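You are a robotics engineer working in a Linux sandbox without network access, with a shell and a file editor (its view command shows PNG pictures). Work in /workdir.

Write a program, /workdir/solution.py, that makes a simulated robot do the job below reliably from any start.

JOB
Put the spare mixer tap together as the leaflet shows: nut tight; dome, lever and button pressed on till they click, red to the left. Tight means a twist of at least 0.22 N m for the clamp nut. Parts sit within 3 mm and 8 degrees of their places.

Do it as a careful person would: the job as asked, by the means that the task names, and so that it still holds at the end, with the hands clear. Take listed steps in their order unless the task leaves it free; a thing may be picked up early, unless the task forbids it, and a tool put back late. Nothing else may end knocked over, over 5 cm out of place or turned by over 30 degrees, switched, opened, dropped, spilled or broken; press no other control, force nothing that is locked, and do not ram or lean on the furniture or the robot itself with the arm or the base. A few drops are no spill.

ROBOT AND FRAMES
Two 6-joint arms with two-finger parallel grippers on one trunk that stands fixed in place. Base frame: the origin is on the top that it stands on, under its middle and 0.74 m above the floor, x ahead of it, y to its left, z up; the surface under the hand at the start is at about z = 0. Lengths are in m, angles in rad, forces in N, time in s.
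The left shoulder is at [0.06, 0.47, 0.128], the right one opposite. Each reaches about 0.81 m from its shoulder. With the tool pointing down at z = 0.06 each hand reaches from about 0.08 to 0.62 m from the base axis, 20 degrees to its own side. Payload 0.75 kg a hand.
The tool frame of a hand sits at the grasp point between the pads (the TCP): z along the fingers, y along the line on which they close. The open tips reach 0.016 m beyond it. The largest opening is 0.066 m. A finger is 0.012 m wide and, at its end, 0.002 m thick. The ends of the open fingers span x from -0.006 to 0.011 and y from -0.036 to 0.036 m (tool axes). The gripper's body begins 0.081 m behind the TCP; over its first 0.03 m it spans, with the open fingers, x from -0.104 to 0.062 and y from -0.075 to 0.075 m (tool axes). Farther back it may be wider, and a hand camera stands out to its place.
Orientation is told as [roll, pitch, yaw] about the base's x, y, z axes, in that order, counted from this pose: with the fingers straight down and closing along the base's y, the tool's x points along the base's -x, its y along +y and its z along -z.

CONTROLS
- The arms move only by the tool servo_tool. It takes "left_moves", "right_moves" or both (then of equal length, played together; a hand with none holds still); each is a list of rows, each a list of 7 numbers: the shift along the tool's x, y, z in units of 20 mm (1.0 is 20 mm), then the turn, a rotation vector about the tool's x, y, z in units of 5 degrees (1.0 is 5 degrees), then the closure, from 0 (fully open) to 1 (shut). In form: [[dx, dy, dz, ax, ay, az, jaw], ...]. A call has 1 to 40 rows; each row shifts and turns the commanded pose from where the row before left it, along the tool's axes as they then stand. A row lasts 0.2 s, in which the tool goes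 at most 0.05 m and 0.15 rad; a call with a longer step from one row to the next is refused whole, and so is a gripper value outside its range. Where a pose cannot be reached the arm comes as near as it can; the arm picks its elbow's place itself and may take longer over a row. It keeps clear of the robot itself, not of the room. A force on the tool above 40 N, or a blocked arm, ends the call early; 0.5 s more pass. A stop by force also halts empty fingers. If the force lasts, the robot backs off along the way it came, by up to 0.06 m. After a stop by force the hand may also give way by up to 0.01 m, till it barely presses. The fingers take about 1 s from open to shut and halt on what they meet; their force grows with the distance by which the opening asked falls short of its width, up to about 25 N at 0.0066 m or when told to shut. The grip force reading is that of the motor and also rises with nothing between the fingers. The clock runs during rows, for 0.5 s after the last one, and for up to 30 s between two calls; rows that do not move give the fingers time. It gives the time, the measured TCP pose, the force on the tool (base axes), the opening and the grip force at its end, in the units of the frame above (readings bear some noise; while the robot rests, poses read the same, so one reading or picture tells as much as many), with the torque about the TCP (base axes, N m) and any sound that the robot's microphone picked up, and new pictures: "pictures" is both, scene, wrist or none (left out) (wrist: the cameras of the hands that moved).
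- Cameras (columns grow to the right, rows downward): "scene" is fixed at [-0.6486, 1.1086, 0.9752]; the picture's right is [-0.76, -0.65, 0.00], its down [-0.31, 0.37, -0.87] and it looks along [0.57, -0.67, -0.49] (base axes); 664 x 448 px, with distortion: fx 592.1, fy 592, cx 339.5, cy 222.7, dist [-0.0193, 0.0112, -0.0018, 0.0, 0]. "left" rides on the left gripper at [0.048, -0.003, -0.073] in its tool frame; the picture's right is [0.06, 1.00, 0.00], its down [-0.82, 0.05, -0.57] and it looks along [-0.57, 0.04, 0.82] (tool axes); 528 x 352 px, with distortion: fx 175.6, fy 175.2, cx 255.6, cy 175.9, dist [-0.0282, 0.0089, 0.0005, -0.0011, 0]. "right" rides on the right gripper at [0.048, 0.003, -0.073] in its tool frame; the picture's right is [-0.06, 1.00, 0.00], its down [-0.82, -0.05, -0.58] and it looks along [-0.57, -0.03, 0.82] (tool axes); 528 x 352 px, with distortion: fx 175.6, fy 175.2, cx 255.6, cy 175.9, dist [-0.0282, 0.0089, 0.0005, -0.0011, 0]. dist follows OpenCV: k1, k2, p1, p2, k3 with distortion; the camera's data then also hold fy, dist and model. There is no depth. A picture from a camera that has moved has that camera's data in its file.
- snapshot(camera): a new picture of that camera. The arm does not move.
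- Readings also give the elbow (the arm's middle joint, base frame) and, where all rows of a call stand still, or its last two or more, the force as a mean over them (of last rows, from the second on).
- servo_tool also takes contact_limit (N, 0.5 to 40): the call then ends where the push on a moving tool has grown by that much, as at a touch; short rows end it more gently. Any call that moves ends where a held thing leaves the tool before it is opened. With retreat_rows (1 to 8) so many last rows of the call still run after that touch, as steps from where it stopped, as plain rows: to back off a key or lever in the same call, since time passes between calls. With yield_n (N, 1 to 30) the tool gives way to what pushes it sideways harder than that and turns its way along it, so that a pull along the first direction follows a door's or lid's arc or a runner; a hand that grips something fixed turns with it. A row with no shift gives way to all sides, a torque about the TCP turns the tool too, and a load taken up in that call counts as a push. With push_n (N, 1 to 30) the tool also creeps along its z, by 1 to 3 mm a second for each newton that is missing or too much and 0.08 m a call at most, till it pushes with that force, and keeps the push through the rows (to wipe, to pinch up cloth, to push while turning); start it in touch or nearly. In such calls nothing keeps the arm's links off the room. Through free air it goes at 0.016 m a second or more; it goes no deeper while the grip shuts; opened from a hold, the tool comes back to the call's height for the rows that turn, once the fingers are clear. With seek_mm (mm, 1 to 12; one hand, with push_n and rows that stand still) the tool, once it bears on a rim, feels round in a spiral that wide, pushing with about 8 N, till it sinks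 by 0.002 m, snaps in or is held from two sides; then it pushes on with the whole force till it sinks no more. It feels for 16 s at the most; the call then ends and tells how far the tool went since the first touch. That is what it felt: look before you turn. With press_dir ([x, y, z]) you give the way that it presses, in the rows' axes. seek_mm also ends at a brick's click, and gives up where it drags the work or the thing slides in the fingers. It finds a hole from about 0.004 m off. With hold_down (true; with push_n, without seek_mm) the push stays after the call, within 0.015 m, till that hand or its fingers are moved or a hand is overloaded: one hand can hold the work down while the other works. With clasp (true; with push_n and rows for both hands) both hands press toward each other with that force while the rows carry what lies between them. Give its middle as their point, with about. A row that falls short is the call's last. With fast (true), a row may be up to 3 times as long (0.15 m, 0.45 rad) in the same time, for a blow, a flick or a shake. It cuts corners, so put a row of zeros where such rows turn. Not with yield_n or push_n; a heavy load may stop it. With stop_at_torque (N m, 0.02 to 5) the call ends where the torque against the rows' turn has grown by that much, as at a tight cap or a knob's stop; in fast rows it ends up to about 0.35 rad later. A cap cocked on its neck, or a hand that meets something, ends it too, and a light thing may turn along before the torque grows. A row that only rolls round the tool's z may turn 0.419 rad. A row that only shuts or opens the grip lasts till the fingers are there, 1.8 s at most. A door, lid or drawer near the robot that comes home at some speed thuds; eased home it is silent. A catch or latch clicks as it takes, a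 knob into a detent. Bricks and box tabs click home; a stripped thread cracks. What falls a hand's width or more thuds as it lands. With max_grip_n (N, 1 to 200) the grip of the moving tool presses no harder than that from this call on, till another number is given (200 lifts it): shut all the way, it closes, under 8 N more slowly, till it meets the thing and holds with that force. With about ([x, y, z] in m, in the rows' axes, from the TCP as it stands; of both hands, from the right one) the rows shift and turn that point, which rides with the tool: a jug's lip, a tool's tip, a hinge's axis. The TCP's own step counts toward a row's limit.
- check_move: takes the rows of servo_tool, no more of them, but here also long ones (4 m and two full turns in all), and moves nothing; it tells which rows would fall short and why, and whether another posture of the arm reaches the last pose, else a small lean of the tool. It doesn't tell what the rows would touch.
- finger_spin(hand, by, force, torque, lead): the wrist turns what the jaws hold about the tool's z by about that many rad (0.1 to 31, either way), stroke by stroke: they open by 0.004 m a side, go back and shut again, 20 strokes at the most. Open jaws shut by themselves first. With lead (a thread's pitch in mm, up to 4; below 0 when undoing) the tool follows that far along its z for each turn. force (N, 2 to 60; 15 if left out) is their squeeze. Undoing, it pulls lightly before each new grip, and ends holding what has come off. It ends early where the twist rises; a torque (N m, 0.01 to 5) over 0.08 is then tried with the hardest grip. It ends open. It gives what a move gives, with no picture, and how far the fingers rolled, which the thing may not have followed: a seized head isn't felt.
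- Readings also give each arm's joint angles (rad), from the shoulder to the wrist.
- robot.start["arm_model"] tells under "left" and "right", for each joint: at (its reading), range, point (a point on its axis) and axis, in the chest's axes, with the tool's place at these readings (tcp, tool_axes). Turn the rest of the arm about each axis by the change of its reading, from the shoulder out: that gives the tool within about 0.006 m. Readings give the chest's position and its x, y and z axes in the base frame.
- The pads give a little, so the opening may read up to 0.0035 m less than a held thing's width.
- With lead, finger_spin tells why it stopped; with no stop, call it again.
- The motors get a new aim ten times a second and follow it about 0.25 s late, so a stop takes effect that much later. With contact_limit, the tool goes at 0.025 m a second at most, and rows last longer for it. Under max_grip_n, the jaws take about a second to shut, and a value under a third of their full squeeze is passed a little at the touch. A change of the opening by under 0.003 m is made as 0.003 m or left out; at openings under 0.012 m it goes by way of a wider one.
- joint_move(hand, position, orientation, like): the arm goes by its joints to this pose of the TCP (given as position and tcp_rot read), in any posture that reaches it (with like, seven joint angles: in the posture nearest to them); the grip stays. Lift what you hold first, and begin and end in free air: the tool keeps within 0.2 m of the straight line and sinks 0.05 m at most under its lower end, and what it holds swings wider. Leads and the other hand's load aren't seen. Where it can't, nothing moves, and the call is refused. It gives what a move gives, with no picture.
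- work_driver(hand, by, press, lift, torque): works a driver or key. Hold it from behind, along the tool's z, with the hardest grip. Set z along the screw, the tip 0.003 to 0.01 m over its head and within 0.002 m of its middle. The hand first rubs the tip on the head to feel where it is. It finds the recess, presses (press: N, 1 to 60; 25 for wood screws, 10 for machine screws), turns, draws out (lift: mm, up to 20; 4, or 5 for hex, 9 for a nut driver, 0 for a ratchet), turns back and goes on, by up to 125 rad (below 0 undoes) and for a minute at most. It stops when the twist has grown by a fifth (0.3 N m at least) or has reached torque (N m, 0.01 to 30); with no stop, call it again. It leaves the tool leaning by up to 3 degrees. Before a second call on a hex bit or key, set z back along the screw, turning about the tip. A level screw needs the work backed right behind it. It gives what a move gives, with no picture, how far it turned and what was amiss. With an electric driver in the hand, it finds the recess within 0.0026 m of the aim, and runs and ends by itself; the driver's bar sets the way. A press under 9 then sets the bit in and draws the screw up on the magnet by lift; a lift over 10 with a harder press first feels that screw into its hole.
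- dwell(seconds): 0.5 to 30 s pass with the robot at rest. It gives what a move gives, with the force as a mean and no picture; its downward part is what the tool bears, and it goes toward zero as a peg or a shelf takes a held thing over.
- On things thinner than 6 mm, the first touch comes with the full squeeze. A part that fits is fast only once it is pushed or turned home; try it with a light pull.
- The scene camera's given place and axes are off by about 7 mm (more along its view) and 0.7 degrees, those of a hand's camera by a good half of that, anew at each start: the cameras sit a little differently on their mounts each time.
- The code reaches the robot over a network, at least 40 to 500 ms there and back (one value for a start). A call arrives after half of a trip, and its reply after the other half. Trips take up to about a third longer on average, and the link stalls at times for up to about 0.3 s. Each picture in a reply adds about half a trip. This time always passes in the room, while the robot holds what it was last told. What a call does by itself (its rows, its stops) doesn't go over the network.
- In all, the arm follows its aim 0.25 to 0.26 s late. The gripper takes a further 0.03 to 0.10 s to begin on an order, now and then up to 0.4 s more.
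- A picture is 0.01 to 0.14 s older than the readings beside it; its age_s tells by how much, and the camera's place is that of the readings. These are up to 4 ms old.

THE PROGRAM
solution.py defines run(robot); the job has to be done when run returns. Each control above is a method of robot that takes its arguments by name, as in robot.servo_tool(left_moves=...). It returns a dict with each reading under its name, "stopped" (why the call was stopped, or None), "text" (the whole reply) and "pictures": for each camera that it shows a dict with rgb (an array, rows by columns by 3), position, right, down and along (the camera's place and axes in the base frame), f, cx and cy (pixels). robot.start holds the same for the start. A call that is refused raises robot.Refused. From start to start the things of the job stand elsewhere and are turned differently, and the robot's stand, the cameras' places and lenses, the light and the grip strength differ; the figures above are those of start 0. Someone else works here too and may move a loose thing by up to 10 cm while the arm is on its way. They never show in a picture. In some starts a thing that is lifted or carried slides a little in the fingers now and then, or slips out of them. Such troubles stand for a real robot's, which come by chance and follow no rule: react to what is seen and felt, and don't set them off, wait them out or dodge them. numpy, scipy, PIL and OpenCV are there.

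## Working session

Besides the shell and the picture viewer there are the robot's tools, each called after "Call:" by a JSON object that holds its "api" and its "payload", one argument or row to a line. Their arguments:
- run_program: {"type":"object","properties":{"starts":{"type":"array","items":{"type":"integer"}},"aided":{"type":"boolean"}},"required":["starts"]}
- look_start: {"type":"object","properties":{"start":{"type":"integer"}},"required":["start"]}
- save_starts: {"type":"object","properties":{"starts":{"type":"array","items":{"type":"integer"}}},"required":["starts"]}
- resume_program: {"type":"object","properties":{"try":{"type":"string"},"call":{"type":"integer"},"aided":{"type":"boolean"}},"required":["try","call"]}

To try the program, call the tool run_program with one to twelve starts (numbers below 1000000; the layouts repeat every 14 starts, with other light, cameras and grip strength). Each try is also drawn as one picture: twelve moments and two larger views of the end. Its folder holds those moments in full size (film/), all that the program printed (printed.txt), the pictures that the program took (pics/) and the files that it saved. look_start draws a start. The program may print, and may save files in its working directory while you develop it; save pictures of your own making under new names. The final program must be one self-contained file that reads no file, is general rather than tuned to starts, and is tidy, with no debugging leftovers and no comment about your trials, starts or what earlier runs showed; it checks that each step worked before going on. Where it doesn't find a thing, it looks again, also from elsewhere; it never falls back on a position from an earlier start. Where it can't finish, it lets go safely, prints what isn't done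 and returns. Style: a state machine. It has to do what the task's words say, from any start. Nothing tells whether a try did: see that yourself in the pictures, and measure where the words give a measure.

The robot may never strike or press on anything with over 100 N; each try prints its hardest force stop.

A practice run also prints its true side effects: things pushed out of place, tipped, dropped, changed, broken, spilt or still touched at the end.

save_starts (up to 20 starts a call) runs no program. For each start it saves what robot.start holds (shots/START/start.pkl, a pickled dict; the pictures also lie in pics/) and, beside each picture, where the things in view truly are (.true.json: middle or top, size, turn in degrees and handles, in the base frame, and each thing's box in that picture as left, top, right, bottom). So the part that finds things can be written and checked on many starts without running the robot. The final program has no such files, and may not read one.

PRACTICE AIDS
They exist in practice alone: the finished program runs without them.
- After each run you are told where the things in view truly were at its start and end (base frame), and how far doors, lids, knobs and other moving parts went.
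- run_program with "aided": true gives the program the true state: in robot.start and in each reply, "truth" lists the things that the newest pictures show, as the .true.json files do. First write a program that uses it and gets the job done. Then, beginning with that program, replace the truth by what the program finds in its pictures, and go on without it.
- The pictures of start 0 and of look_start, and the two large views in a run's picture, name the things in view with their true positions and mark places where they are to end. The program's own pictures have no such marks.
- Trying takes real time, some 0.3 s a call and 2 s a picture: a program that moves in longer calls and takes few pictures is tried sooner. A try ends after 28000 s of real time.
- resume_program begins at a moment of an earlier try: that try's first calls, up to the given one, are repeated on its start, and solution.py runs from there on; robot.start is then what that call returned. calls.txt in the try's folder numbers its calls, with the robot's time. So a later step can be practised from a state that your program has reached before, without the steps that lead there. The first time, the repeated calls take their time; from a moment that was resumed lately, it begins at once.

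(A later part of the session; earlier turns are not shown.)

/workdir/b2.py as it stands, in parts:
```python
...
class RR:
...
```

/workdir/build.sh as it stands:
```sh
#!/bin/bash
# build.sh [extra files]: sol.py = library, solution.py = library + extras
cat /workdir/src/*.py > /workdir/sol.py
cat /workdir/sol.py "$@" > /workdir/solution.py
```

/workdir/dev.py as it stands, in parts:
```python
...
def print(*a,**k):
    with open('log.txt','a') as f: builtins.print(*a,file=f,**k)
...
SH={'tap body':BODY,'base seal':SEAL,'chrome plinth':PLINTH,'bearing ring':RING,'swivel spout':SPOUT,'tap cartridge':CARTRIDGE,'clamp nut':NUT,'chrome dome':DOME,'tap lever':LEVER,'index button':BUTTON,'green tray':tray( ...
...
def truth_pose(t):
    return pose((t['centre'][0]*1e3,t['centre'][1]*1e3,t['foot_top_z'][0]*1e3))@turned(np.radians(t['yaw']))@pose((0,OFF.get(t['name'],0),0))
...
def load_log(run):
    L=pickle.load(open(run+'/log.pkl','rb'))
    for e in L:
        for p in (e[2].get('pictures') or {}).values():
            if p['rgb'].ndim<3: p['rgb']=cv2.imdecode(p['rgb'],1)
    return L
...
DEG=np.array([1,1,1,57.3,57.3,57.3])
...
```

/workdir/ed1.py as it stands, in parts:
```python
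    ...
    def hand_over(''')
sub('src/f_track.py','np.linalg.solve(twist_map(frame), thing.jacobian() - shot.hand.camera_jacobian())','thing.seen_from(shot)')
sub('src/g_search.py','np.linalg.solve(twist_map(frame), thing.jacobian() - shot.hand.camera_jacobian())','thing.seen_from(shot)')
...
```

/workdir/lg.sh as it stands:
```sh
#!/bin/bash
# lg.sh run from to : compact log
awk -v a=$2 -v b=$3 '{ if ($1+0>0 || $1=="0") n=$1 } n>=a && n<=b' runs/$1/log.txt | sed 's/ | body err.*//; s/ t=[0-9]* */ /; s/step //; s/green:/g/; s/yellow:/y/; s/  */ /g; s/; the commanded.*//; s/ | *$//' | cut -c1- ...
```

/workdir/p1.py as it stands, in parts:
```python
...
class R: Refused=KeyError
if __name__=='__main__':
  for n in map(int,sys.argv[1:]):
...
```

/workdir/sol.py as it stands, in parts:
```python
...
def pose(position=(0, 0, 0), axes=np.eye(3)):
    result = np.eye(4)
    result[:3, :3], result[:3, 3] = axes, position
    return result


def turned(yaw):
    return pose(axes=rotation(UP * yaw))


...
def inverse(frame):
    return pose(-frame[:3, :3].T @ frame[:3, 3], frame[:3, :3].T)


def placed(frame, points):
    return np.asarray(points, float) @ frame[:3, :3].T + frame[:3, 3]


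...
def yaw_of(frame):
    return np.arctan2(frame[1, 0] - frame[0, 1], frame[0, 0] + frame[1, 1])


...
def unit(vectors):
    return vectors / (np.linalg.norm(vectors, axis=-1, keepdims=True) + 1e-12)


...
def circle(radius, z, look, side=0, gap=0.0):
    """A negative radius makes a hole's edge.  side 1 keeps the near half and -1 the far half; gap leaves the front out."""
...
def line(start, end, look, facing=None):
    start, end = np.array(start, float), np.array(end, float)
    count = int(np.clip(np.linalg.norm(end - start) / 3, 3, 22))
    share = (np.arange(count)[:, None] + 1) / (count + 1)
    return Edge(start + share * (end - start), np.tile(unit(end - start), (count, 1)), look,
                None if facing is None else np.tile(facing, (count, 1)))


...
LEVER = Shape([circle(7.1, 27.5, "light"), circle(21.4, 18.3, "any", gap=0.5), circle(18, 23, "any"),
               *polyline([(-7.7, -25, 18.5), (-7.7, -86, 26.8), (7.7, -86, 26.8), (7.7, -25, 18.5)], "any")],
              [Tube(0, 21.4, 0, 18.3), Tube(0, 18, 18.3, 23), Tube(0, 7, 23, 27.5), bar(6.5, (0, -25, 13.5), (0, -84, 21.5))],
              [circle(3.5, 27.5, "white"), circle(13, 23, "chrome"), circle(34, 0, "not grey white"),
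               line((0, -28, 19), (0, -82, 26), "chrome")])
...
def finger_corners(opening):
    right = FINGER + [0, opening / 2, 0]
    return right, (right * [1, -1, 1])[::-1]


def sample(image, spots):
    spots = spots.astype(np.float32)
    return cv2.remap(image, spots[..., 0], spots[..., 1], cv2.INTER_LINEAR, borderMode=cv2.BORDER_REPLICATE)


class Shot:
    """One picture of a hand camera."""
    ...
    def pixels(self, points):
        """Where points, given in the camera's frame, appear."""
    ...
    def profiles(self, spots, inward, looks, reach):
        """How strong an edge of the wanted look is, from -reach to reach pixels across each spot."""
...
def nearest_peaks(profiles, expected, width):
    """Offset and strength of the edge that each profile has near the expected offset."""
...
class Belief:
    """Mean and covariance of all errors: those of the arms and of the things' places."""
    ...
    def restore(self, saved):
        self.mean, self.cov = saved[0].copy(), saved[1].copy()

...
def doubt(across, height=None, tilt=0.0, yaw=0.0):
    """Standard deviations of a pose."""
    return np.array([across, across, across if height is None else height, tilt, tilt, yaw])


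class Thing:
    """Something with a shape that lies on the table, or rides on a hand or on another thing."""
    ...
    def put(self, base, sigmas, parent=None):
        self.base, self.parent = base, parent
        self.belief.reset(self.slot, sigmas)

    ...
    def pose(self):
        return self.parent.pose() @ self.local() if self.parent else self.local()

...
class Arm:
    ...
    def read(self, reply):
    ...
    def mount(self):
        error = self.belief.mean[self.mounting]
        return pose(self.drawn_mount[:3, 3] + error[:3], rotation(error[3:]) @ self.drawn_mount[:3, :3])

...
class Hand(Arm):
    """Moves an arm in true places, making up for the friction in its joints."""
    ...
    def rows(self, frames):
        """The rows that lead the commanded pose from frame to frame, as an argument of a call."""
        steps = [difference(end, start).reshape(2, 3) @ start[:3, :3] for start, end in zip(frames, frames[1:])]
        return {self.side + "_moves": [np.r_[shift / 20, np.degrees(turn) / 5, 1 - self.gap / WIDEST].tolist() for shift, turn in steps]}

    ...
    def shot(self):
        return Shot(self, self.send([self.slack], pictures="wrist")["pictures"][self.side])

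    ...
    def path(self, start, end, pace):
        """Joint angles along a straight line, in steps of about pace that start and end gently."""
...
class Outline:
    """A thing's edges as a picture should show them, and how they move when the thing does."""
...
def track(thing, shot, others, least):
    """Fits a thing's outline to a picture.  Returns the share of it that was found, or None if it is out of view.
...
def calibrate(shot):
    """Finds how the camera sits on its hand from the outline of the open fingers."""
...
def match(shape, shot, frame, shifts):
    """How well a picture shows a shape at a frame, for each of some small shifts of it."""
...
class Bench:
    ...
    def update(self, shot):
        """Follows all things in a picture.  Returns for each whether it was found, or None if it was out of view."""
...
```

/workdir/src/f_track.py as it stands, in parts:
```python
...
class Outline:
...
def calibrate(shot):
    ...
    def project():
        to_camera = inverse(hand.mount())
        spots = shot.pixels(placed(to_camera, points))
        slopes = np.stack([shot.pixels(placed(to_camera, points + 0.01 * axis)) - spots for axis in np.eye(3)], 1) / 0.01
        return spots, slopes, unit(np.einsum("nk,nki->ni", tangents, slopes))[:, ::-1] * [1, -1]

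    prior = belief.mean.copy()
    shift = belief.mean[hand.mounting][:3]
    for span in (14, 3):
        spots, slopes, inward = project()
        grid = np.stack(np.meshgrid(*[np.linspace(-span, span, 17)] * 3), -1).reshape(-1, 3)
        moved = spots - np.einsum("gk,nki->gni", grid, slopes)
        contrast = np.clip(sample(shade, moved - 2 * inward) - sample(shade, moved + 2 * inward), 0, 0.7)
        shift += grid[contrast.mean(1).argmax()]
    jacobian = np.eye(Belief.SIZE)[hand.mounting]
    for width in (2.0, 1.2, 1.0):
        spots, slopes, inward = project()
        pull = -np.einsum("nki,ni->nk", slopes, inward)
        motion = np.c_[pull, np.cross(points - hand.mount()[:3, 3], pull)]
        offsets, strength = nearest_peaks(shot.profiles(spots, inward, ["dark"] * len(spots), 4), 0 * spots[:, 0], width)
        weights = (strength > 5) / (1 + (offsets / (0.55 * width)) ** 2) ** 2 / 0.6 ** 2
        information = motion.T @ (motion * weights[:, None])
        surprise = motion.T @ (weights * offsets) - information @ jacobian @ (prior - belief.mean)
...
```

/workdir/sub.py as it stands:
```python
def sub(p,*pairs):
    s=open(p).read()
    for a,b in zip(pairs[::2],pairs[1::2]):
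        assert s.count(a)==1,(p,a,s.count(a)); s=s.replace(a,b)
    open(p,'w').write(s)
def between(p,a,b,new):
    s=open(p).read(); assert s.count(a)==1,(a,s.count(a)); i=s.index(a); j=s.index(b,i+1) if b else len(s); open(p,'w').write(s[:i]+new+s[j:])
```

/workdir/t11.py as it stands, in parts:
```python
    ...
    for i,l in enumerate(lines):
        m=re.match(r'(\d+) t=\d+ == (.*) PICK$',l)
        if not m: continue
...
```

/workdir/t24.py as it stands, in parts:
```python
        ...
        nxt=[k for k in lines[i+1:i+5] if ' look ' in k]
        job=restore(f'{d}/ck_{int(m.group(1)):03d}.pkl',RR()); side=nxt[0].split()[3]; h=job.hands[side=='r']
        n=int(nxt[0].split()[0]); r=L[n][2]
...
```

```bash
cd /workdir && ./lg.sh 067_start50 160 205 150; ls runs/067_start50/film
```

```text
160 look l g1.0 y0.86 body:0.67 ring:0.96 ON [-0.2 -0.1 47.5] y-44.3 t0.0 | ring err [-0.8 0.5 1.8] y88 true z46 tilt0
160 == lower bearing ring FASTEN
160 == lower bearing ring CHECK
163 look l g1.0 y0.88 body:0.63 ring:1.0 ON [-0.2 -0.2 47.5] y-44.3 t0.0 | ring err [-0.7 0.4 1.8] y88 true z46 tilt0
163 == swivel spout FIND
165 look l g1.0 body:0.7 |
165 search [(1.07, 438, 265, -88), (0.6, 424, 183, 86), (0.47, 327, 6, 19)]
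165 == swivel spout PICK
168 look l g0.91 body:0.76 spout:0.66 | spout err [-2.3 -1.1 0. ] y1 true z4 tilt0
170 look l g0.89 body:0.72 spout:0.72 | spout err [-2.3 -1.3 0.1] y1 true z4 tilt0
172 look l g0.85 body:0.7 spout:0.76 | spout err [-2.2 -1.6 0.1] y1 true z4 tilt0
173 z47.7 e[-0.7 0.7 0.2] lead 2.1 op 65.9 F[5 1] lean 10 roll -59 
174 z35.0 e[0.5 -0.6 -1.5] lead 0.6 op 65.9 F[2 -0] lean 10 roll -59 
175 z35.0 e[0.8 -0.1 -1.5] lead -0.8 op 65.9 F[5 -4] lean 10 roll -59 
176 z36.9 e[-0.2 0.6 0.4] lead -0.5 op 65.9 F[6 -1] lean 10 roll -59 
177 look l g0.93 body:0.69 spout:0.71 | spout err [-2.2 -1.7 0.1] y1 true z4 tilt0
178 grip (0, 200) -> 52.3
180 z49.0 e[-1.0 3.4 -0.1] lead -3.9 op 52.3 F[10 -2] lean 10 roll -59 
181 look l g0.88 body:0.72 spout:0.72 | spout err [-2.7 -1.7 -0.5] y-1 true z49 tilt0
181 == swivel spout CARRY
183 look l y0.88 body:0.76 spout:0.72 ON [ 1. -1. 135.9] y-91.6 t1.0 | spout err [-0.4 -0.5 2.1] y0 true z134 tilt0
183 == swivel spout SET
185 look l y0.88 body:0.71 spout:0.63 ON [ 1.2 0.1 121.5] y-92.4 t0.5 | spout err [-1.3 -0.3 0.8] y0 true z121 tilt0
186 z115.0 e[0.4 0.3 -2.2] lead -2.7 op 52.3 F[7 -3] lean 11 roll -1 
187 look l y0.88 body:0.71 spout:0.7 ON [ 0.3 -0.1 114.8] y-91.9 t0.4 | spout err [-1. -0.9 1.1] y1 true z114 tilt1
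188 z115.7 e[-1.7 -0.8 0.5] lead -2.2 op 52.3 F[1 -4] lean 11 roll -1 
189 look l y0.91 body:0.73 spout:0.73 ON [ -1. 1.7 115.5] y-92.3 t0.3 | spout err [-1. -1.9 1.8] y0 true z114 tilt1
190 z121.1 e[-0.2 0.4 7.8] lead 5.8 op 52.3 F[-20 -11] lean 11 roll -2 
 >> 191 servo_tool ['stopped in row 5 (left hand): the held thing left the tool
swivel spout, set: stopped in row 5 (left hand): the held thing left the tool
191 == swivel spout RECOVER
192 grip (14.0,) -> 14.0
196 look l g1.0 y0.75 body:0.67 |
196 ON TAP? False 
196 == swivel spout FIND
199 look r g1.0 y0.9 body:0.54 |
199 search [(0.47, 739, -162, 65), (0.46, 423, 152, 31), (0.42, 324, -3, -58)]
201 look r g0.96 y0.98 body:0.49 |
201 search [(0.56, 316, -13, -55), (0.45, 804, -165, -105), (0.29, 320, -212, 96)]
204 look l g0.88 y0.95 body:0.68 |
204 search [(0.54, 326, -10, -40), (0.52, 424, 166, 85), (0.47, 407, -191, -3)]
00_0s.png
01_23s.png
02_63s.png
03_86s.png
04_109s.png
05_154s.png
06_193s.png
07_267s.png
08_335s.png
09_419s.png
10_580s.png
11_620s.png
```

```bash
cd /workdir && cat > v1.py <<'EOF'
import cv2,sys,numpy as np
out=sys.argv[1]; ims=[cv2.imread(p) for p in sys.argv[2:]]
h=min(i.shape[0] for i in ims); ims=[cv2.resize(i,None,fx=h/i.shape[0],fy=h/i.shape[0]) for i in ims]
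w=max(i.shape[1] for i in ims); ims=[np.pad(i,((0,0),(0,w-i.shape[1]),(0,0))) for i in ims]
if len(ims)%2: ims.append(ims[0]*0)
im=np.vstack([np.hstack(ims[k:k+2]) for k in range(0,len(ims),2)])
s=min(1,1500/im.shape[1]); cv2.imwrite(out,cv2.resize(im,None,fx=s,fy=s,interpolation=cv2.INTER_AREA))
EOF
python3 v1.py v/a.png runs/067_start51/o_088.jpg runs/067_start51/o_090.jpg runs/067_start50/o_196.jpg runs/067_start50/o_201.jpg
```

```text
(no output)
```

View /workdir/v/a.png

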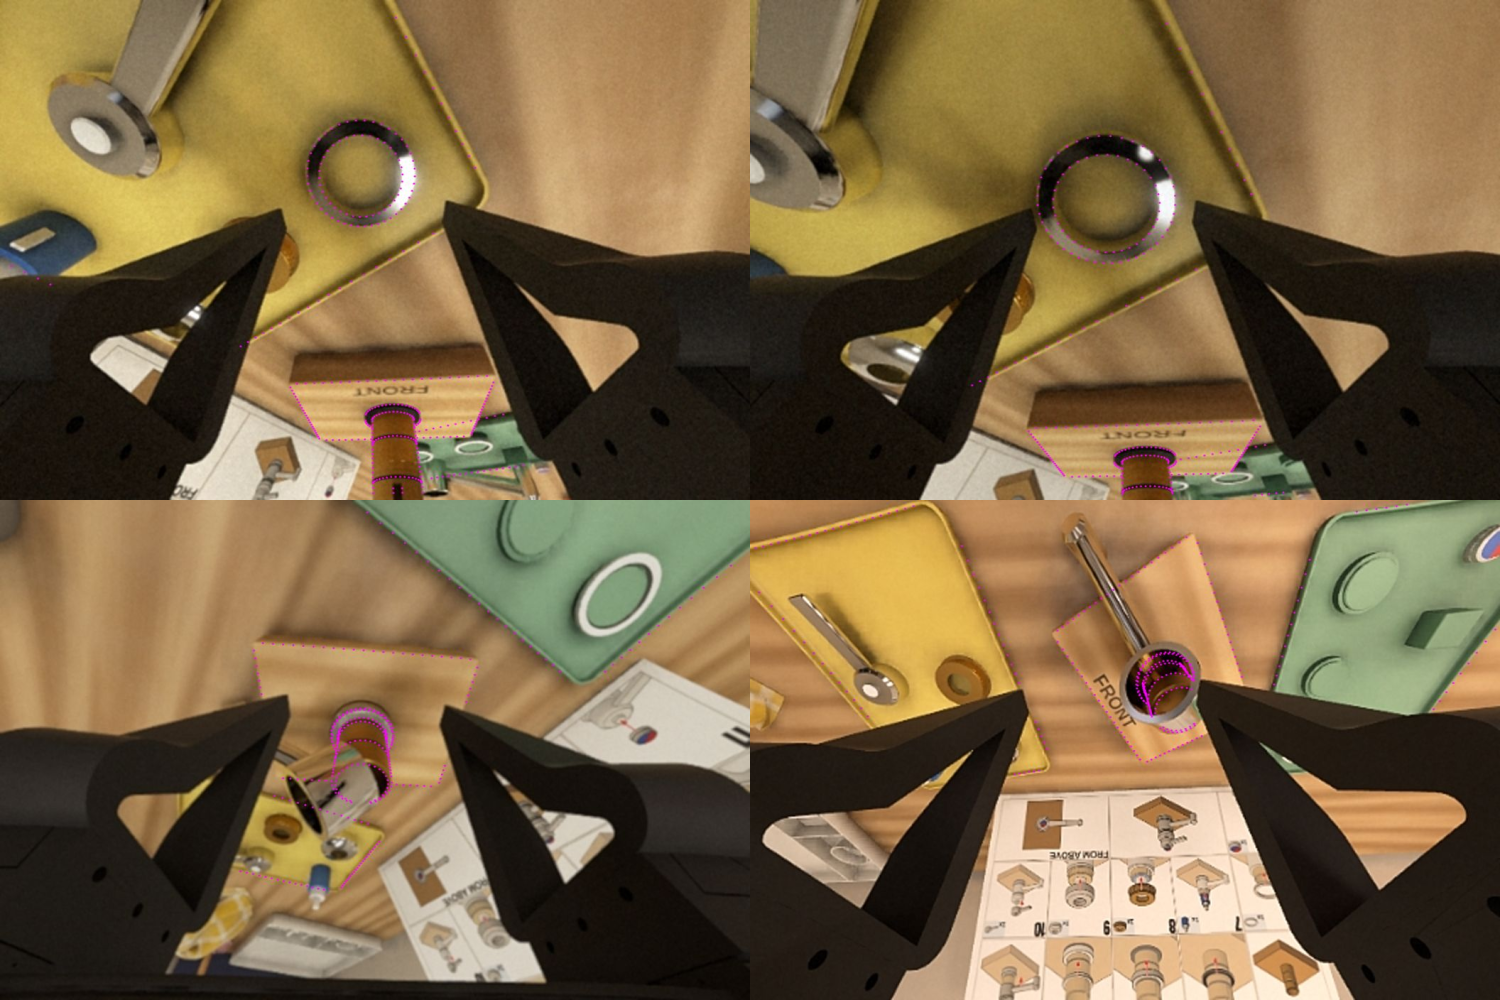

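```bash
cd /workdir && cat t10.py; for r in 058 059 060 065 067; do python3 t10.py $r; done 2>&1 | cut -c1-170
```

```text
from b2 import *
for d in sorted(glob.glob(f'runs/{sys.argv[1]}_*')):
    L=pickle.load(open(d+'/log.pkl','rb')); lines=open(d+'/log.txt').read().split('\n')
    for i,e in enumerate(L):
        if 'left the tool' in str(e[2].get('stopped')):
            side='left' if 'left_moves' in e[1] else 'right'; r=e[2]
            st=[l for l in lines if ' == ' in l and int(l.split()[0])<i][-1]
            g=max(k for k in range(i) if L[k][1].get('max_grip_n')); n=sum(1 for k in range(i) if L[k][1].get('max_grip_n') and L[k][1][('left' if 'left_moves' in L[k][1] else 'right')+'_moves'][-1][6]==1)
            print(d[5:],i,st.split('==')[1],'t',r['time_s'],'since grip %.1f'%(r['time_s']-L[g][2]['time_s']),'grip no',n,r['stopped'][11:17],'of',len(e[1][side+'_moves']),'at',r[side+'_position'],'from',L[g][2][side+'_position'],'op',L[g][2][side+'_grip_width'],L[i-1][2][side+'_grip_width'],r[side+'_grip_width'],r.get('heard'))
058_start0 32  base seal SET t 62.1 since grip 11.8 grip no 1 row 5  of 5 at [0.3293, -0.0258, 0.1448] from [0.2266, 0.1563, 0.0362] op 0.0048 0.0048 0.0 None
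058_start5 634  lower bearing ring SET t 1202.5 since grip 17.7 grip no 4 row 6  of 6 at [0.2897, -0.0521, 0.1295] from [0.4319, 0.1875, 0.0283] op 0.0508 0.0508 0.0276 N
059_start5 327  lower bearing ring CARRY t 664.4 since grip 8.3 grip no 8 row 4  of 27 at [0.4252, 0.2038, 0.1409] from [0.4227, 0.2039, 0.0258] op 0.0511 0.0508 0.0175 N
060_start15 176  swivel spout CARRY t 367.2 since grip 12.3 grip no 4 row 26 of 33 at [0.3232, 0.0619, 0.1868] from [0.4332, 0.2856, 0.0542] op 0.0524 0.0524 0.0 thud
060_start18 196  swivel spout PICK t 382.7 since grip 4.6 grip no 4 row 7  of 8 at [0.3908, 0.2841, 0.1047] from [0.3905, 0.2835, 0.0575] op 0.0524 0.0524 0.0 None
060_start21 85  chrome plinth CARRY t 178.4 since grip 9.8 grip no 2 row 15 of 19 at [0.312, -0.0336, 0.1542] from [0.248, -0.2077, 0.0247] op 0.0533 0.0533 0.0 thud
060_start22 172  swivel spout PICK t 358.3 since grip 4.6 grip no 4 row 6  of 8 at [0.4414, 0.2646, 0.0998] from [0.4405, 0.2645, 0.0549] op 0.0522 0.0522 0.0 None
060_start24 88  chrome plinth CARRY t 158.1 since grip 7.0 grip no 2 row 5  of 20 at [0.2525, -0.223, 0.1566] from [0.251, -0.2283, 0.0256] op 0.0548 0.0548 0.0 None
060_start25 787  index button CARRY t 1440.9 since grip 11.0 grip no 25 row 25 of 34 at [0.3598, 0.0469, 0.1979] from [0.2365, 0.2677, 0.0297] op 0.0223 0.0223 0.0 thud
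065_start35 154  chrome plinth PICK t 292.2 since grip 4.8 grip no 4 row 8  of 8 at [0.2587, -0.211, 0.0685] from [0.2577, -0.2089, 0.0224] op 0.0541 0.0541 0.0 None
065_start35 256  chrome plinth RECOVER t 524.3 since grip 199.0 grip no 5 row 5  of 8 at [0.2618, -0.2081, 0.0304] from [0.26, -0.2076, 0.0245] op 0.0534 0.0534 0.0 None
065_start35 336  chrome plinth GIVE_UP t 704.5 since grip 152.4 grip no 6 row 6  of 17 at [0.2448, -0.2651, 0.1926] from [0.2541, -0.2019, 0.0239] op 0.0534 0.0532 0.0 th
065_start42 525  lever PICK t 951.9 since grip 4.3 grip no 15 row 8  of 8 at [0.3231, -0.3182, 0.0677] from [0.3201, -0.3171, 0.0223] op 0.0426 0.0426 0.0 None
065_start42 544  lever PICK t 991.2 since grip 3.9 grip no 16 row 6  of 8 at [0.3252, -0.3213, 0.0644] from [0.3238, -0.3206, 0.0226] op 0.0426 0.0426 0.0 None
067_start49 91  chrome plinth CARRY t 161.7 since grip 7.3 grip no 2 row 4  of 19 at [0.2485, -0.2109, 0.1509] from [0.2472, -0.209, 0.025] op 0.0532 0.0532 0.0 None
067_start49 761  lever CARRY t 1331.4 since grip 6.7 grip no 17 row 4  of 22 at [0.3368, -0.3023, 0.1258] from [0.3257, -0.2989, 0.0248] op 0.0425 0.0425 0.0 None
067_start50 191  swivel spout SET t 315.7 since grip 21.5 grip no 4 row 5  of 5 at [0.3247, -0.0174, 0.1618] from [0.4407, 0.2653, 0.0547] op 0.0523 0.0523 0.0 None
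067_start52 495  lever PICK t 929.1 since grip 4.2 grip no 14 row 7  of 7 at [0.3295, -0.3102, 0.0697] from [0.3281, -0.3092, 0.0257] op 0.043 0.043 0.0 None
067_start54 369  clamp nut PICK t 708.5 since grip 4.6 grip no 8 row 7  of 8 at [0.3454, -0.21, 0.0717] from [0.3449, -0.209, 0.0261] op 0.0483 0.0483 0.0 None
```

```bash
cd /workdir && cat > t25.py <<'EOF'
from b2 import *
class R:
    def __init__(s,st): s.start=st; s.Refused=Exception
ims=[]
for d in sorted(glob.glob('runs/067_*')):
    L=pickle.load(open(d+'/log.pkl','rb')); st=L[0][2]
    for p in st['pictures'].values(): p['rgb']=cv2.imdecode(p['rgb'],1)
    out=[]
    for side in ('left','right'):
        B=Belief(); h=Hand(R(st),side,B); shot=Shot(h,st['pictures'][side]); calibrate(shot)
        last=restore(sorted(glob.glob(d+'/ck_*'))[-1],RR()); hh=last.hands[side=='right']
        out.append(f'{B.mean[h.mounting]*DEG} -> {hh.belief.mean[hh.mounting]*DEG}')
        if d[-2:]=='51':
            im=cv2.resize(shot.rgb[...,::-1],None,fx=4,fy=4,interpolation=cv2.INTER_CUBIC); im=(255*(im/255)**.6).astype(np.uint8)
            for c in finger_corners(h.opening):
                u=shot.pixels(placed(inverse(h.mount()),c)); cv2.polylines(im,[((u+.5)*4).astype(np.int32)],False,(255,0,255),1)
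            ims.append(im[450:1150,550:1550])
    print(d[-2:],' | '.join(out))
cv2.imwrite('v/a.png',cv2.resize(np.hstack(ims),None,fx=.75,fy=.75))
EOF
python3 t25.py
```

```text
47 [-9.75  3.34 11.94 -0.22 -0.26 -0.06] -> [-9.8   3.46 11.93 -0.14 -0.22 -0.03] | [ 0.33  1.53  5.43  0.   -0.03  0.11] -> [0.14 1.62 5.11 0.02 0.21 0.15]
48 [ 6.68  0.18 -2.39 -0.1  -0.07 -0.17] -> [ 6.61  0.25 -2.41 -0.05 -0.02 -0.15] | [-0.87  2.94  0.72 -0.12 -0.11 -0.13] -> [-0.87  2.64  0.75 -0.31 -0.12 -0.2 ]
49 [-2.59  0.88  4.2  -0.03  0.19 -0.26] -> [-2.75  1.06  4.    0.06  0.36 -0.2 ] | [-4.09 -2.25  4.09  0.14 -0.23 -0.16] -> [-3.91 -2.31  4.19  0.05 -0.38 -0.16]
50 [ 2.14 -1.21 -6.1   0.12 -0.06 -0.31] -> [ 2.18 -1.15 -6.14  0.17 -0.08 -0.3 ] | [-6.69  0.46  0.94  0.06 -0.21 -0.21] -> [-6.63  0.41  0.94  0.03 -0.25 -0.22]
51 [ 0.49 -1.71 -3.6   0.1  -0.01 -0.28] -> [ 0.39 -1.64 -3.71  0.13  0.09 -0.26] | [-1.11  3.33 10.14  0.18  0.03 -0.04] -> [-0.64  3.15 10.34  0.45 -0.15 -0.38]
52 [ 1.81 -2.8  -1.5  -0.21 -0.18  0.08] -> [ 1.82 -2.92 -1.56 -0.27 -0.17  0.05] | [ 0.78 -0.   -1.73 -0.04  0.06 -0.04] -> [ 0.45 -0.05 -2.07 -0.1   0.37 -0.05]
53 [ 2.03 -0.85  1.57 -0.14 -0.19  0.18] -> [ 2.2  -0.48  1.62  0.02 -0.32  0.31] | [-0.1   2.71 -3.79 -0.36 -0.11  0.2 ] -> [-0.02  2.77 -3.98 -0.42 -0.11  0.26]
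54 [-0.14  3.35  2.42 -0.05 -0.05 -0.08] -> [-0.24  3.57  2.23  0.07  0.07 -0.01] | [-2.41 -4.34  5.88  0.21  0.25  0.  ] -> [-2.75 -4.18  5.42  0.27  0.64  0.07]
55 [ 8.26  3.15 -3.83 -0.11 -0.1  -0.15] -> [ 8.4   3.2  -3.75 -0.08 -0.21 -0.15] | [-0.21  1.46  3.33 -0.25  0.04  0.42] -> [-0.45  1.36  3.07 -0.27  0.28  0.37]
58 [-1.63  0.67  5.41  0.02 -0.3  -0.21] -> [-1.52  0.83  5.49  0.1  -0.4  -0.15] | [ 4.93  1.28 -2.89 -0.04 -0.03 -0.05] -> [ 4.7   1.37 -3.28 -0.04  0.21 -0.02]
59 [ 1.43 -1.58 -2.37  0.02 -0.   -0.27] -> [ 1.22 -1.49 -2.61  0.08  0.19 -0.24] | [-4.35  0.42  6.05  0.06 -0.03 -0.31] -> [-4.46  0.44  5.88  0.04  0.11 -0.29]
60 [-3.76 -0.61  2.34 -0.08 -0.03 -0.08] -> [-3.9  -0.61  2.18 -0.07  0.12 -0.09] | [-2.32  3.52  4.87 -0.21 -0.24  0.29] -> [-2.28  3.71  4.88 -0.14 -0.28  0.36]
```

View /workdir/v/a.png

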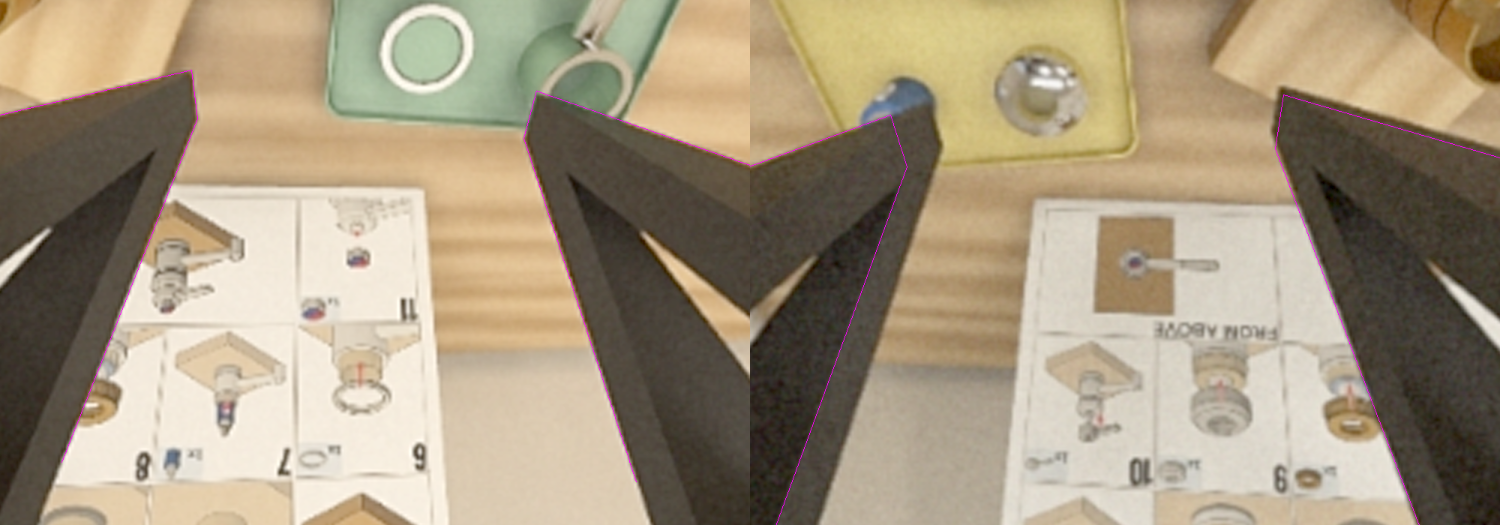

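```bash
cd /workdir && cat > t26.py <<'EOF'
from b2 import *
import os,time
class R:
    def __init__(s,st): s.start=st; s.Refused=Exception
if not os.path.exists('starts.pkl'):
    S={}
    for d in sorted(glob.glob('shots/*')): S[int(d[6:])]=pickle.load(open(d+'/start.pkl','rb'))
    for d in sorted(glob.glob('runs/06[57]_*')):
        st=pickle.load(open(d+'/log.pkl','rb'))[0][2]
        for p in st['pictures'].values(): p['rgb']=cv2.imdecode(p['rgb'],1)
        S[int(d.split('start')[1])]=st
    pickle.dump(S,open('starts.pkl','wb'))
S=pickle.load(open('starts.pkl','rb')); rows=[]
for k,st in sorted(S.items()):
    for side in ('left','right'):
        B=Belief(); h=Hand(R(st),side,B); shot=Shot(h,st['pictures'][side]); t=time.time(); calibrate(shot); t=time.time()-t
        edges = [line(a, b, "dark") for corners in finger_corners(h.opening) for a, b in zip(corners, corners[1:])]
        P,T=np.vstack([e.points for e in edges]), np.vstack([e.tangents for e in edges]); c=inverse(h.mount())
        u=shot.pixels(placed(c,P)); inw=unit(shot.pixels(placed(c,P+.01*T))-u)[:,::-1]*[1,-1]
        o,s=nearest_peaks(shot.profiles(u,inw,['dark']*len(u),4),0*u[:,0],1.)
        rows.append((np.mean((s>3)&(abs(o)<.8)),k,side,B.mean[h.mounting]*DEG,t))
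for r in sorted(rows,key=lambda r:r[0])[:6]: print('%.2f'%r[0],*r[1:])
print(len(rows),np.mean([r[3] for r in rows],0),np.std([r[3] for r in rows],0),np.abs([r[3] for r in rows]).max(0))
EOF
python3 t26.py
```

```text
0.68 51 right [-1.11  3.33 10.14  0.18  0.03 -0.04] 0.04395651817321777
0.89 26 right [-0.32 -0.91  0.8  -0.02  0.05  0.31] 0.0441286563873291
0.93 23 right [ 0.92  5.81 -5.12 -0.17 -0.03  0.3 ] 0.04336404800415039
0.96 0 right [ 2.68 -0.5  -1.16  0.02 -0.12  0.18] 0.047431230545043945
0.96 5 right [-3.72  1.23 -2.05  0.1  -0.08 -0.03] 0.04737520217895508
0.96 11 left [-2.27  3.37  5.63 -0.09  0.04  0.02] 0.04865217208862305
116 [-0.3   0.39  0.92 -0.07 -0.06  0.02] [3.3  2.17 4.08 0.16 0.11 0.19] [13.24  5.81 11.94  0.39  0.3   0.42]
```

```bash
cd /workdir && cat > e1.py <<'EOF'
from sub import *
sub('src/f_track.py',
'''    for span in (14, 3):
        spots, slopes, inward = project()
        grid = np.stack(np.meshgrid(*[np.linspace(-span, span, 17)] * 3), -1).reshape(-1, 3)
        moved = spots - np.einsum("gk,nki->gni", grid, slopes)
        contrast = np.clip(sample(shade, moved - 2 * inward) - sample(shade, moved + 2 * inward), 0, 0.7)
        shift += grid[contrast.mean(1).argmax()]
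''','''    for span, count, width in ((18, 29, 3), (2.5, 11, 2)):
        grid = np.stack(np.meshgrid(*[np.linspace(-span, span, count)] * 3), -1).reshape(-1, 1, 3)
        spots, across = shot.pixels(placed(inverse(hand.mount()), points - grid)), width * project()[2]
        contrast = np.clip(sample(shade, spots - across) - sample(shade, spots + across), 0, 0.7)
        shift += grid[contrast.mean(1).argmax(), 0]
''')
EOF
python3 e1.py; ./build.sh dev.py x5.py; python3 t26.py
```

```text
0.86 26 right [-0.31 -0.95  0.83 -0.02  0.05  0.29] 0.11648964881896973
0.94 23 right [ 0.91  5.82 -5.11 -0.17 -0.03  0.31] 0.11232733726501465
0.96 0 right [ 2.68 -0.51 -1.15  0.03 -0.12  0.18] 0.1152639389038086
0.96 5 right [-3.73  1.23 -2.05  0.1  -0.07 -0.03] 0.11104679107666016
0.96 11 left [-2.27  3.37  5.63 -0.09  0.04  0.02] 0.1173410415649414
0.96 25 left [-1.27  3.55 -0.6  -0.3  -0.19  0.06] 0.11699628829956055
116 [-0.27  0.37  0.82 -0.07 -0.06  0.02] [3.31 2.16 4.   0.16 0.11 0.19] [13.24  5.82 11.93  0.38  0.3   0.42]
```

```bash
cd /workdir && ./lg.sh 067_start49 470 530 150 | head -75
```

```text
471 look r y1.0 body:0.79 |
471 search [(0.7, 326, -289, -88), (0.64, 442, -509, -18), (0.32, 720, -91, 110)]
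473 look r y0.99 body:0.74 |
473 search [(1.12, 325, -289, -89), (0.59, 348, 78, -78), (0.57, 358, 122, -78)]
473 == lever PICK
479 look r y1.0 body:0.93 lever:0.7 | lever err [10.4 7.8 -0.1] y2 true z4 tilt0
481 look r y1.0 lever:0.59 | lever err [10.5 7.6 -0.1] y2 true z4 tilt0
483 look r y1.0 lever:0.58 | lever err [10.6 7.5 -0.2] y2 true z4 tilt0
484 z33.8 e[-0.8 -0.1 -1.4] lead -0.5 op 58.1 F[9 0] lean 5 roll -2 
485 z10.0 e[-0.4 0.2 1.8] lead 0.8 op 58.1 F[3 -0] lean 5 roll -2 
486 z9.2 e[0.6 0.5 1.0] lead 1.7 op 58.1 F[4 1] lean 5 roll -2 
487 look r y0.97 lever:0.67 | lever err [10.6 7.4 -0.2] y2 true z4 tilt0
488 grip (0, 200) -> 42.5
490 z42.9 e[-1.8 -1.8 -5.9] lead -3.2 op 42.5 F[-1 -4] lean 5 roll -1 
491 look r y0.94 lever:0.59 | lever err [11.4 8.7 -0.2] y-1 true z43 tilt1
491 == lever CARRY
493 look r g0.88 body:0.58 lever:0.7 ON [ -3.1 -1.4 167. ] y1.9 t1.3 | lever err [ 7.1 11. -0.7] y-1 true z168 tilt2
493 == lever SET
495 look r g0.97 body:0.72 lever:0.8 ON [ 1.4 -0.1 151.5] y2.9 t1.9 | lever err [ 8.2 11.2 -1.2] y-2 true z153 tilt3
496 z149.0 e[-0.2 1.8 1.7] lead 2.1 op 42.5 F[-18 -10] lean 3 roll -1 
497 look r g0.93 body:0.68 lever:0.79 ON [ -1.5 -1.2 148.7] y0.0 t0.3 | lever err [ 7.1 10.7 -1. ] y-2 true z150 tilt4
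498 z145.6 e[0.9 0.4 0.3] lead 2.6 op 42.5 F[-4 -4] lean 2 roll -1 
499 look r g0.93 body:0.69 lever:0.79 ON [ -0.8 0.7 145.1] y-0.1 t0.3 | lever err [ 7.8 10.8 -1.6] y-2 true z147 tilt4
500 z142.1 e[-0.3 0.1 -1.2] lead 1.4 op 42.5 F[20 6] lean 2 roll -1 
501 z137.3 e[0.0 0.4 -1.0] lead 0.4 op 42.5 F[-12 -7] lean 2 roll -1 
502 z132.4 e[1.5 -0.8 7.1] lead 7.4 op 42.5 F[5 1] lean 3 roll -1 
503 z132.5 e[1.7 -0.7 4.0] lead 11.4 op 42.5 F[-3 -1] lean 3 roll -1 
504 z132.5 e[1.4 -0.7 4.0] lead 15.3 op 42.5 F[-7 -1] lean 3 roll -1 
506 look r g0.97 body:0.74 lever:0.73 ON [ -0.7 -0.5 147.7] y2.0 t1.1 | lever err [ 6.9 11.6 -2. ] y-2 true z150 tilt3
507 z148.4 e[-0.8 0.9 1.1] lead 1.5 op 42.5 F[-4 -4] lean 2 roll -1 
508 look r g0.97 body:0.68 lever:0.73 ON [ -0.3 -1. 148.2] y0.3 t0.0 | lever err [ 7.3 10.5 -0.5] y-2 true z149 tilt4
509 z147.1 e[1.2 0.5 1.8] lead 3.4 op 42.5 F[-3 -2] lean 2 roll -1 
510 look r g0.95 body:0.78 lever:0.74 ON [ -1.1 -0.4 146.9] y0.3 t0.5 | lever err [ 7.2 10.6 -0.8] y-2 true z148 tilt4
511 z142.0 e[0.3 0.2 -1.3] lead 2.2 op 42.5 F[-8 -5] lean 2 roll -1 
512 z134.8 e[0.4 0.4 -3.5] lead -1.3 op 42.5 F[23 6] lean 2 roll -1 
513 z133.1 e[0.9 -0.4 10.3] lead 8.9 op 42.5 F[-6 -2] lean 2 roll -1 
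514 z133.0 e[1.1 -0.3 4.0] lead 12.8 op 42.5 F[2 2] lean 2 roll -1 
516 look r g1.0 body:0.74 lever:0.73 ON [ -0.8 0.1 148.4] y2.6 t0.4 | lever err [ 7.7 10.6 -1.3] y-2 true z150 tilt4
517 z144.6 e[0.9 -0.0 -2.7] lead -1.3 op 42.5 F[12 3] lean 2 roll 1 
518 look r g0.97 body:0.76 lever:0.72 ON [ 0.1 0.5 144.5] y2.3 t0.3 | lever err [ 7.2 11.4 -1.2] y-1 true z146 tilt4
519 z144.1 e[-1.0 -0.5 -1.2] lead -2.4 op 42.5 F[-2 -6] lean 1 roll 1 
520 look r g0.97 body:0.76 lever:0.73 ON [ 1.6 -0.7 144.2] y1.9 t0.3 | lever err [ 7.7 10.6 -0.5] y-2 true z145 tilt5
521 z145.2 e[-0.8 0.2 1.9] lead -0.2 op 42.5 F[2 -1] lean 1 roll 1 
522 z142.0 e[1.0 -0.3 -1.3] lead -1.5 op 42.5 F[21 4] lean 1 roll 1 
523 z142.2 e[-0.1 -0.6 -1.1] lead -2.7 op 42.5 F[-7 -8] lean 1 roll 1 
524 z138.3 e[0.7 0.2 0.0] lead -2.7 op 42.5 F[25 6] lean 1 roll 1 
525 z135.3 e[-0.6 0.6 9.0] lead 6.3 op 42.5 F[13 8] lean 2 roll 1 
526 z135.4 e[-0.1 0.7 4.1] lead 10.4 op 42.5 F[-1 3] lean 1 roll 1 
527 z135.3 e[0.2 0.6 3.9] lead 14.1 op 42.5 F[-9 3] lean 2 roll 1 
529 look r g1.0 body:0.75 lever:0.74 ON [ 0.9 -1.8 147.7] y4.5 t0.7 | lever err [ 7.7 10.8 -0.9] y-2 true z149 tilt4
530 z148.3 e[-0.1 1.0 1.0] lead 2.1 op 42.5 F[14 5] lean 1 roll -3 
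```

```bash
cd /workdir && for d in runs/06[057]_*; do echo -n "${d#runs/}: "; awk '/== lever SET/{f=1;n=0;next} / == /{f=0} f&&/ look /{n++; if(n==3){match($0,/lever:[0-9.]+/); s=substr($0,RSTART,RLENGTH); match($0,/y-?[0-9.]+ t[0-9.]+/); a=substr($0,RSTART,RLENGTH); match($0,/y-?[0-9]+ true z[0-9]+ tilt[0-9]+/); printf "%s est %s | err %s;  ",s,a,substr($0,RSTART,RLENGTH)}}' $d/log.txt; awk '/== lever SET/{f=1;next} / == /{f=0} f&&/ look /{n++} END{print "looks",n}' $d/log.txt; done | grep lever | cut -c1-150; python3 - <<'EOF'
import cv2,numpy as np
ims=[cv2.imread(f'/workdir/runs/067_start49/o_{k}.jpg')[130:520,250:900] for k in (491,499)]
from b2 import *
L=load_log('runs/067_start49')
raw=[cv2.resize(L[k][2]['pictures']['right']['rgb'][...,::-1],None,fx=2,fy=2,interpolation=cv2.INTER_CUBIC)[130:520,250:900] for k in (491,499)]
cv2.imwrite('v/a.png',np.vstack([np.hstack(ims),np.hstack(raw)]))
EOF
```

```text
060_start14: lever:0.68 est y2.1 t0.7 | err y4 true z149 tilt1;  looks 4
060_start16: lever:0.69 est y-0.1 t0.2 | err y-0 true z150 tilt2;  looks 4
060_start18: lever:0.7 est y0.3 t0.2 | err y-1 true z147 tilt0;  looks 4
060_start19: lever:0.88 est y-0.1 t0.1 | err y-0 true z147 tilt3;  looks 4
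060_start20: lever:0.55 est y0.1 t0.2 | err y0 true z142 tilt1;  looks 4
060_start21: lever:0.72 est y-0.0 t0.2 | err y2 true z147 tilt1;  looks 4
060_start22: lever:0.86 est y-0.1 t0.2 | err y0 true z145 tilt2;  lever:0.8 est y0.2 t0.1 | err y0 true z150 tilt2;  looks 12
060_start24: lever:0.66 est y-0.2 t0.1 | err y-0 true z145 tilt0;  looks 4
060_start25: lever:0.72 est y0.2 t0.2 | err y0 true z145 tilt1;  looks 4
065_start34: lever:0.66 est y-0.1 t0.2 | err y-0 true z142 tilt1;  looks 4
065_start36: lever:0.85 est y0.0 t0.3 | err y-0 true z151 tilt2;  looks 4
065_start37: lever:0.74 est y-0.1 t0.2 | err y-0 true z145 tilt2;  looks 7
065_start38: lever:0.63 est y0.2 t0.1 | err y0 true z138 tilt2;  looks 4
065_start40: lever:0.7 est y0.3 t1.2 | err y-2 true z145 tilt1;  looks 4
065_start41: lever:0.62 est y-0.1 t0.0 | err y-0 true z146 tilt1;  looks 7
065_start42: lever:0.69 est y0.1 t0.4 | err y2 true z149 tilt0;  looks 4
065_start43: lever:0.66 est y-0.1 t0.1 | err y0 true z148 tilt1;  looks 4
065_start45: lever:0.75 est y-0.1 t0.1 | err y0 true z145 tilt2;  looks 4
065_start46: lever:0.86 est y-0.1 t0.2 | err y-1 true z146 tilt2;  looks 4
067_start47: lever:0.84 est y-0.1 t0.1 | err y0 true z146 tilt3;  looks 4
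067_start48: lever:0.69 est y0.1 t0.2 | err y0 true z142 tilt2;  looks 4
067_start49: lever:0.79 est y-0.1 t0.3 | err y-2 true z147 tilt4;  lever:0.61 est y-0.1 t0.1 | err y-1 true z146 tilt3;  lever:0.71 est y-0.0 t0.2 | e
067_start52: lever:0.66 est y-0.1 t0.4 | err y-0 true z142 tilt1;  looks 4
067_start53: lever:0.74 est y-0.2 t0.2 | err y-0 true z147 tilt1;  looks 4
067_start54: lever:0.74 est y0.2 t0.4 | err y-1 true z148 tilt1;  looks 4
067_start55: lever:0.75 est y0.1 t0.3 | err y-0 true z147 tilt1;  looks 4
067_start58: lever:0.78 est y-0.1 t0.2 | err y1 true z144 tilt2;  looks 4
067_start59: lever:0.82 est y0.0 t0.1 | err y0 true z146 tilt2;  looks 4
067_start60: lever:0.85 est y-0.2 t0.4 | err y-1 true z146 tilt2;  looks 4
```

View /workdir/v/a.png

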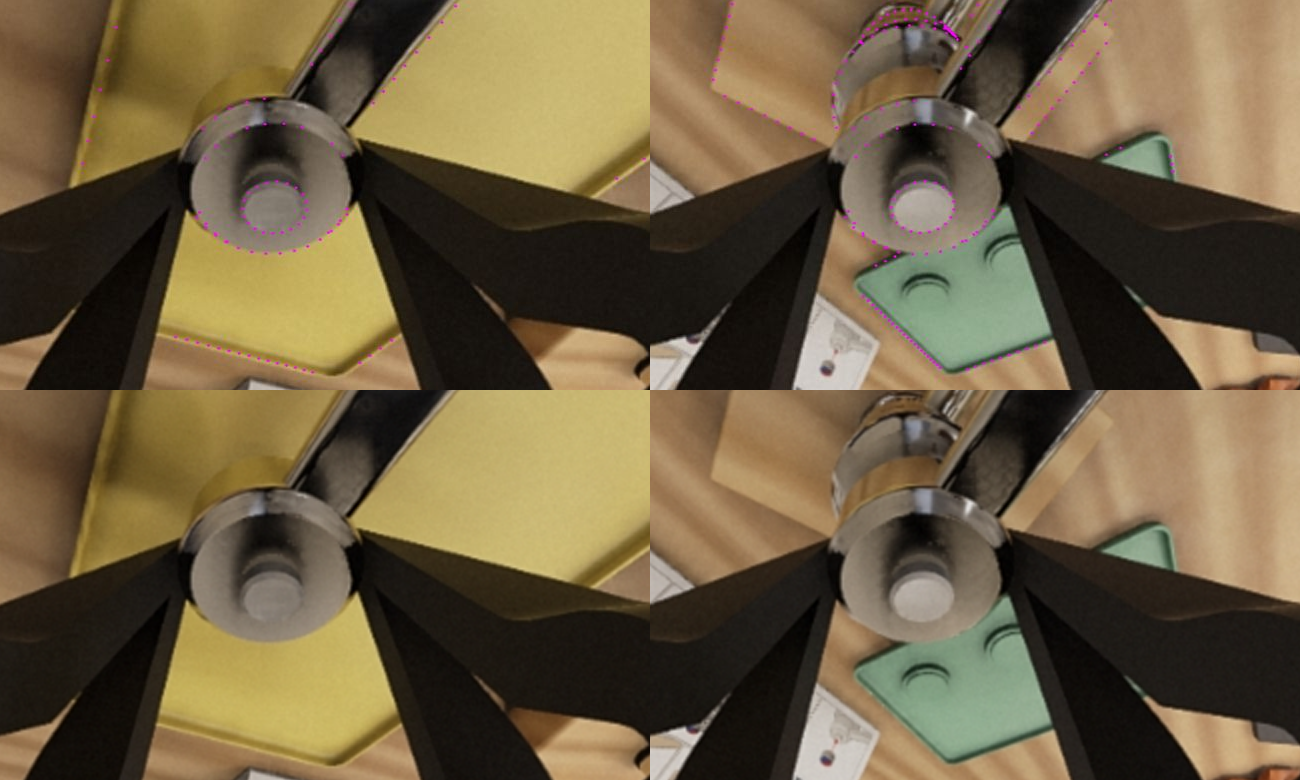

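```bash
cd /workdir && cat > t27.py <<'EOF'
"""collect the looks of PICK, with the camera as believed and the piece's pose as believed after the update"""
from b2 import *
import os
def collect(name):
    out=[]
    for d in sorted(glob.glob('runs/06[57]_*')):
        lines=open(d+'/log.txt').read().split('\n'); L=None
        for i,l in enumerate(lines):
            m=re.match(r'(\d+) t=\d+ == (.*) PICK$',l)
            if not(m and name in m.group(2)): continue
            looks=[]
            for k in lines[i+1:]:
                if '==' in k or ' grip ' in k: break
                if ' look ' in k: looks.append((int(k.split()[0]),k.split()[3]))
            if len(looks)<4: continue
            L=L or load_log(d); job=restore(f'{d}/ck_{int(m.group(1)):03d}.pkl',RR()); h=job.hands[looks[0][1]=='r']
            for n,_ in looks:
                r=L[n][2]; h.read(r); s=Shot(h,r['pictures'][h.side]); job.bench.update(s)
                T={t['name']:t for t in r['truth'] if 'yaw' in t}
                c=[t for t in T.values() if SH.get(t['name']) is job.part.shape]; tr=[t for k,t in T.items() if 'tray' in k and np.hypot(*(truth_pose(t)[:2,3]-job.piece.pose()[:2,3]))<170]
                if not c or not tr or c[0]['tilt']>0: continue
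                mine=job.bench.trays['yellow' in tr[0]['name']]; dy=(yaw_of(mine.pose())-np.radians(tr[0]['yaw'])+np.pi/2)%np.pi-np.pi/2
                f=pose(job.piece.pose()[:3,3])@turned(np.radians(c[0]['yaw'])+dy)
                out.append(dict(run=d[5:],n=n,k=[a for a,_ in looks].index(n),pic=r['pictures'][h.side],camera=h.camera(),mount=h.mount(),opening=h.opening,frame=f,size=c[0].get('size')))
            break
    return out
if __name__=='__main__':
    C=collect(sys.argv[1]); pickle.dump(C,open(f'looks_{sys.argv[1]}.pkl','wb')); print(len(C),C[0]['size'])
EOF
python3 t27.py lever; cat > t28.py <<'EOF'
from b2 import *
class Cam:
    def __init__(s,c): s.c=c; s.opening=c['opening']
    def camera(s): return s.c['camera']
    def mount(s): return s.c['mount']
    def camera_jacobian(s): return np.zeros((6,Belief.SIZE))
def shots(name):
    return [(c,Shot(Cam(c),c['pic'])) for c in pickle.load(open(f'looks_{name}.pkl','rb'))]
def fit(c,s,shape,sig=doubt(1.5,1.5,.05,.05)):
    B=Belief(); t=Thing(B,'',shape,0); t.put(c['frame'],sig); q=track(t,s,[],0); return t,q
def errors(S,shape):
    E=[]
    for c,s in S:
        t,q=fit(c,s,shape); E.append(np.r_[t.belief.mean[t.slot]*DEG,q or 0])
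    return np.array(E)
if __name__=='__main__':
    S=shots('lever')
    for k in (1,2,3):
        E=errors([x for x in S if x[0]['k']==k],LEVER); print(k,len(E),E.mean(0),E.std(0))
    ims=[]
    for c,s in [x for x in S if x[0]['k']==2][1:20:5]:
        u=s.pixels(placed(inverse(c['camera'])@c['frame'],[0,-35,15])); M=np.array([[5,0,375-5*u[0]],[0,5,300-5*u[1]]]); im=cv2.warpAffine(s.rgb[...,::-1],M,(750,600),flags=cv2.INTER_CUBIC)
        t,_=fit(c,s,LEVER,doubt(1,0,0,0))
        for p in Outline(t,s,[]).spots: cv2.circle(im,tuple(((M@np.r_[p,1])*16).astype(int)),18,(255,0,255),-1,cv2.LINE_AA,4)
        ims.append(im)
    cv2.imwrite('v/a.png',np.vstack([np.hstack(ims[:2]),np.hstack(ims[2:4])]))
EOF
python3 t28.py
```

```text
Traceback (most recent call last):
  File "/workdir/t27.py", line 28, in <module>
    C=collect(sys.argv[1]); pickle.dump(C,open(f'looks_{sys.argv[1]}.pkl','wb')); print(len(C),C[0]['size'])
  File "/workdir/t27.py", line 22, in collect
    mine=job.bench.trays['yellow' in tr[0]['name']]; dy=(yaw_of(mine.pose())-np.radians(tr[0]['yaw'])+np.pi/2)%np.pi-np.pi/2
                                                                ~~~~~~~~~^^
  File "/workdir/sol.py", line 513, in pose
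    return self.parent.pose() @ self.local() if self.parent else self.local()
                                                                 ~~~~~~~~~~^^
  File "/workdir/sol.py", line 510, in local
    return self.base @ nudge(self.belief.mean[self.slot])
           ~~~~~~~~~~^~~~~~~~~~~~~~~~~~~~~~~~~~~~~~~~~~~~
ValueError: matmul: Input operand 0 does not have enough dimensions (has 0, gufunc core with signature (n?,k),(k,m?)->(n?,m?) requires 1)
Traceback (most recent call last):
  File "/workdir/t28.py", line 17, in <module>
    S=shots('lever')
  File "/workdir/t28.py", line 8, in shots
    return [(c,Shot(Cam(c),c['pic'])) for c in pickle.load(open(f'looks_{name}.pkl','rb'))]
                                                           ~~~~^^^^^^^^^^^^^^^^^^^^^^^^^^
FileNotFoundError: [Errno 2] No such file or directory: 'looks_lever.pkl'
```

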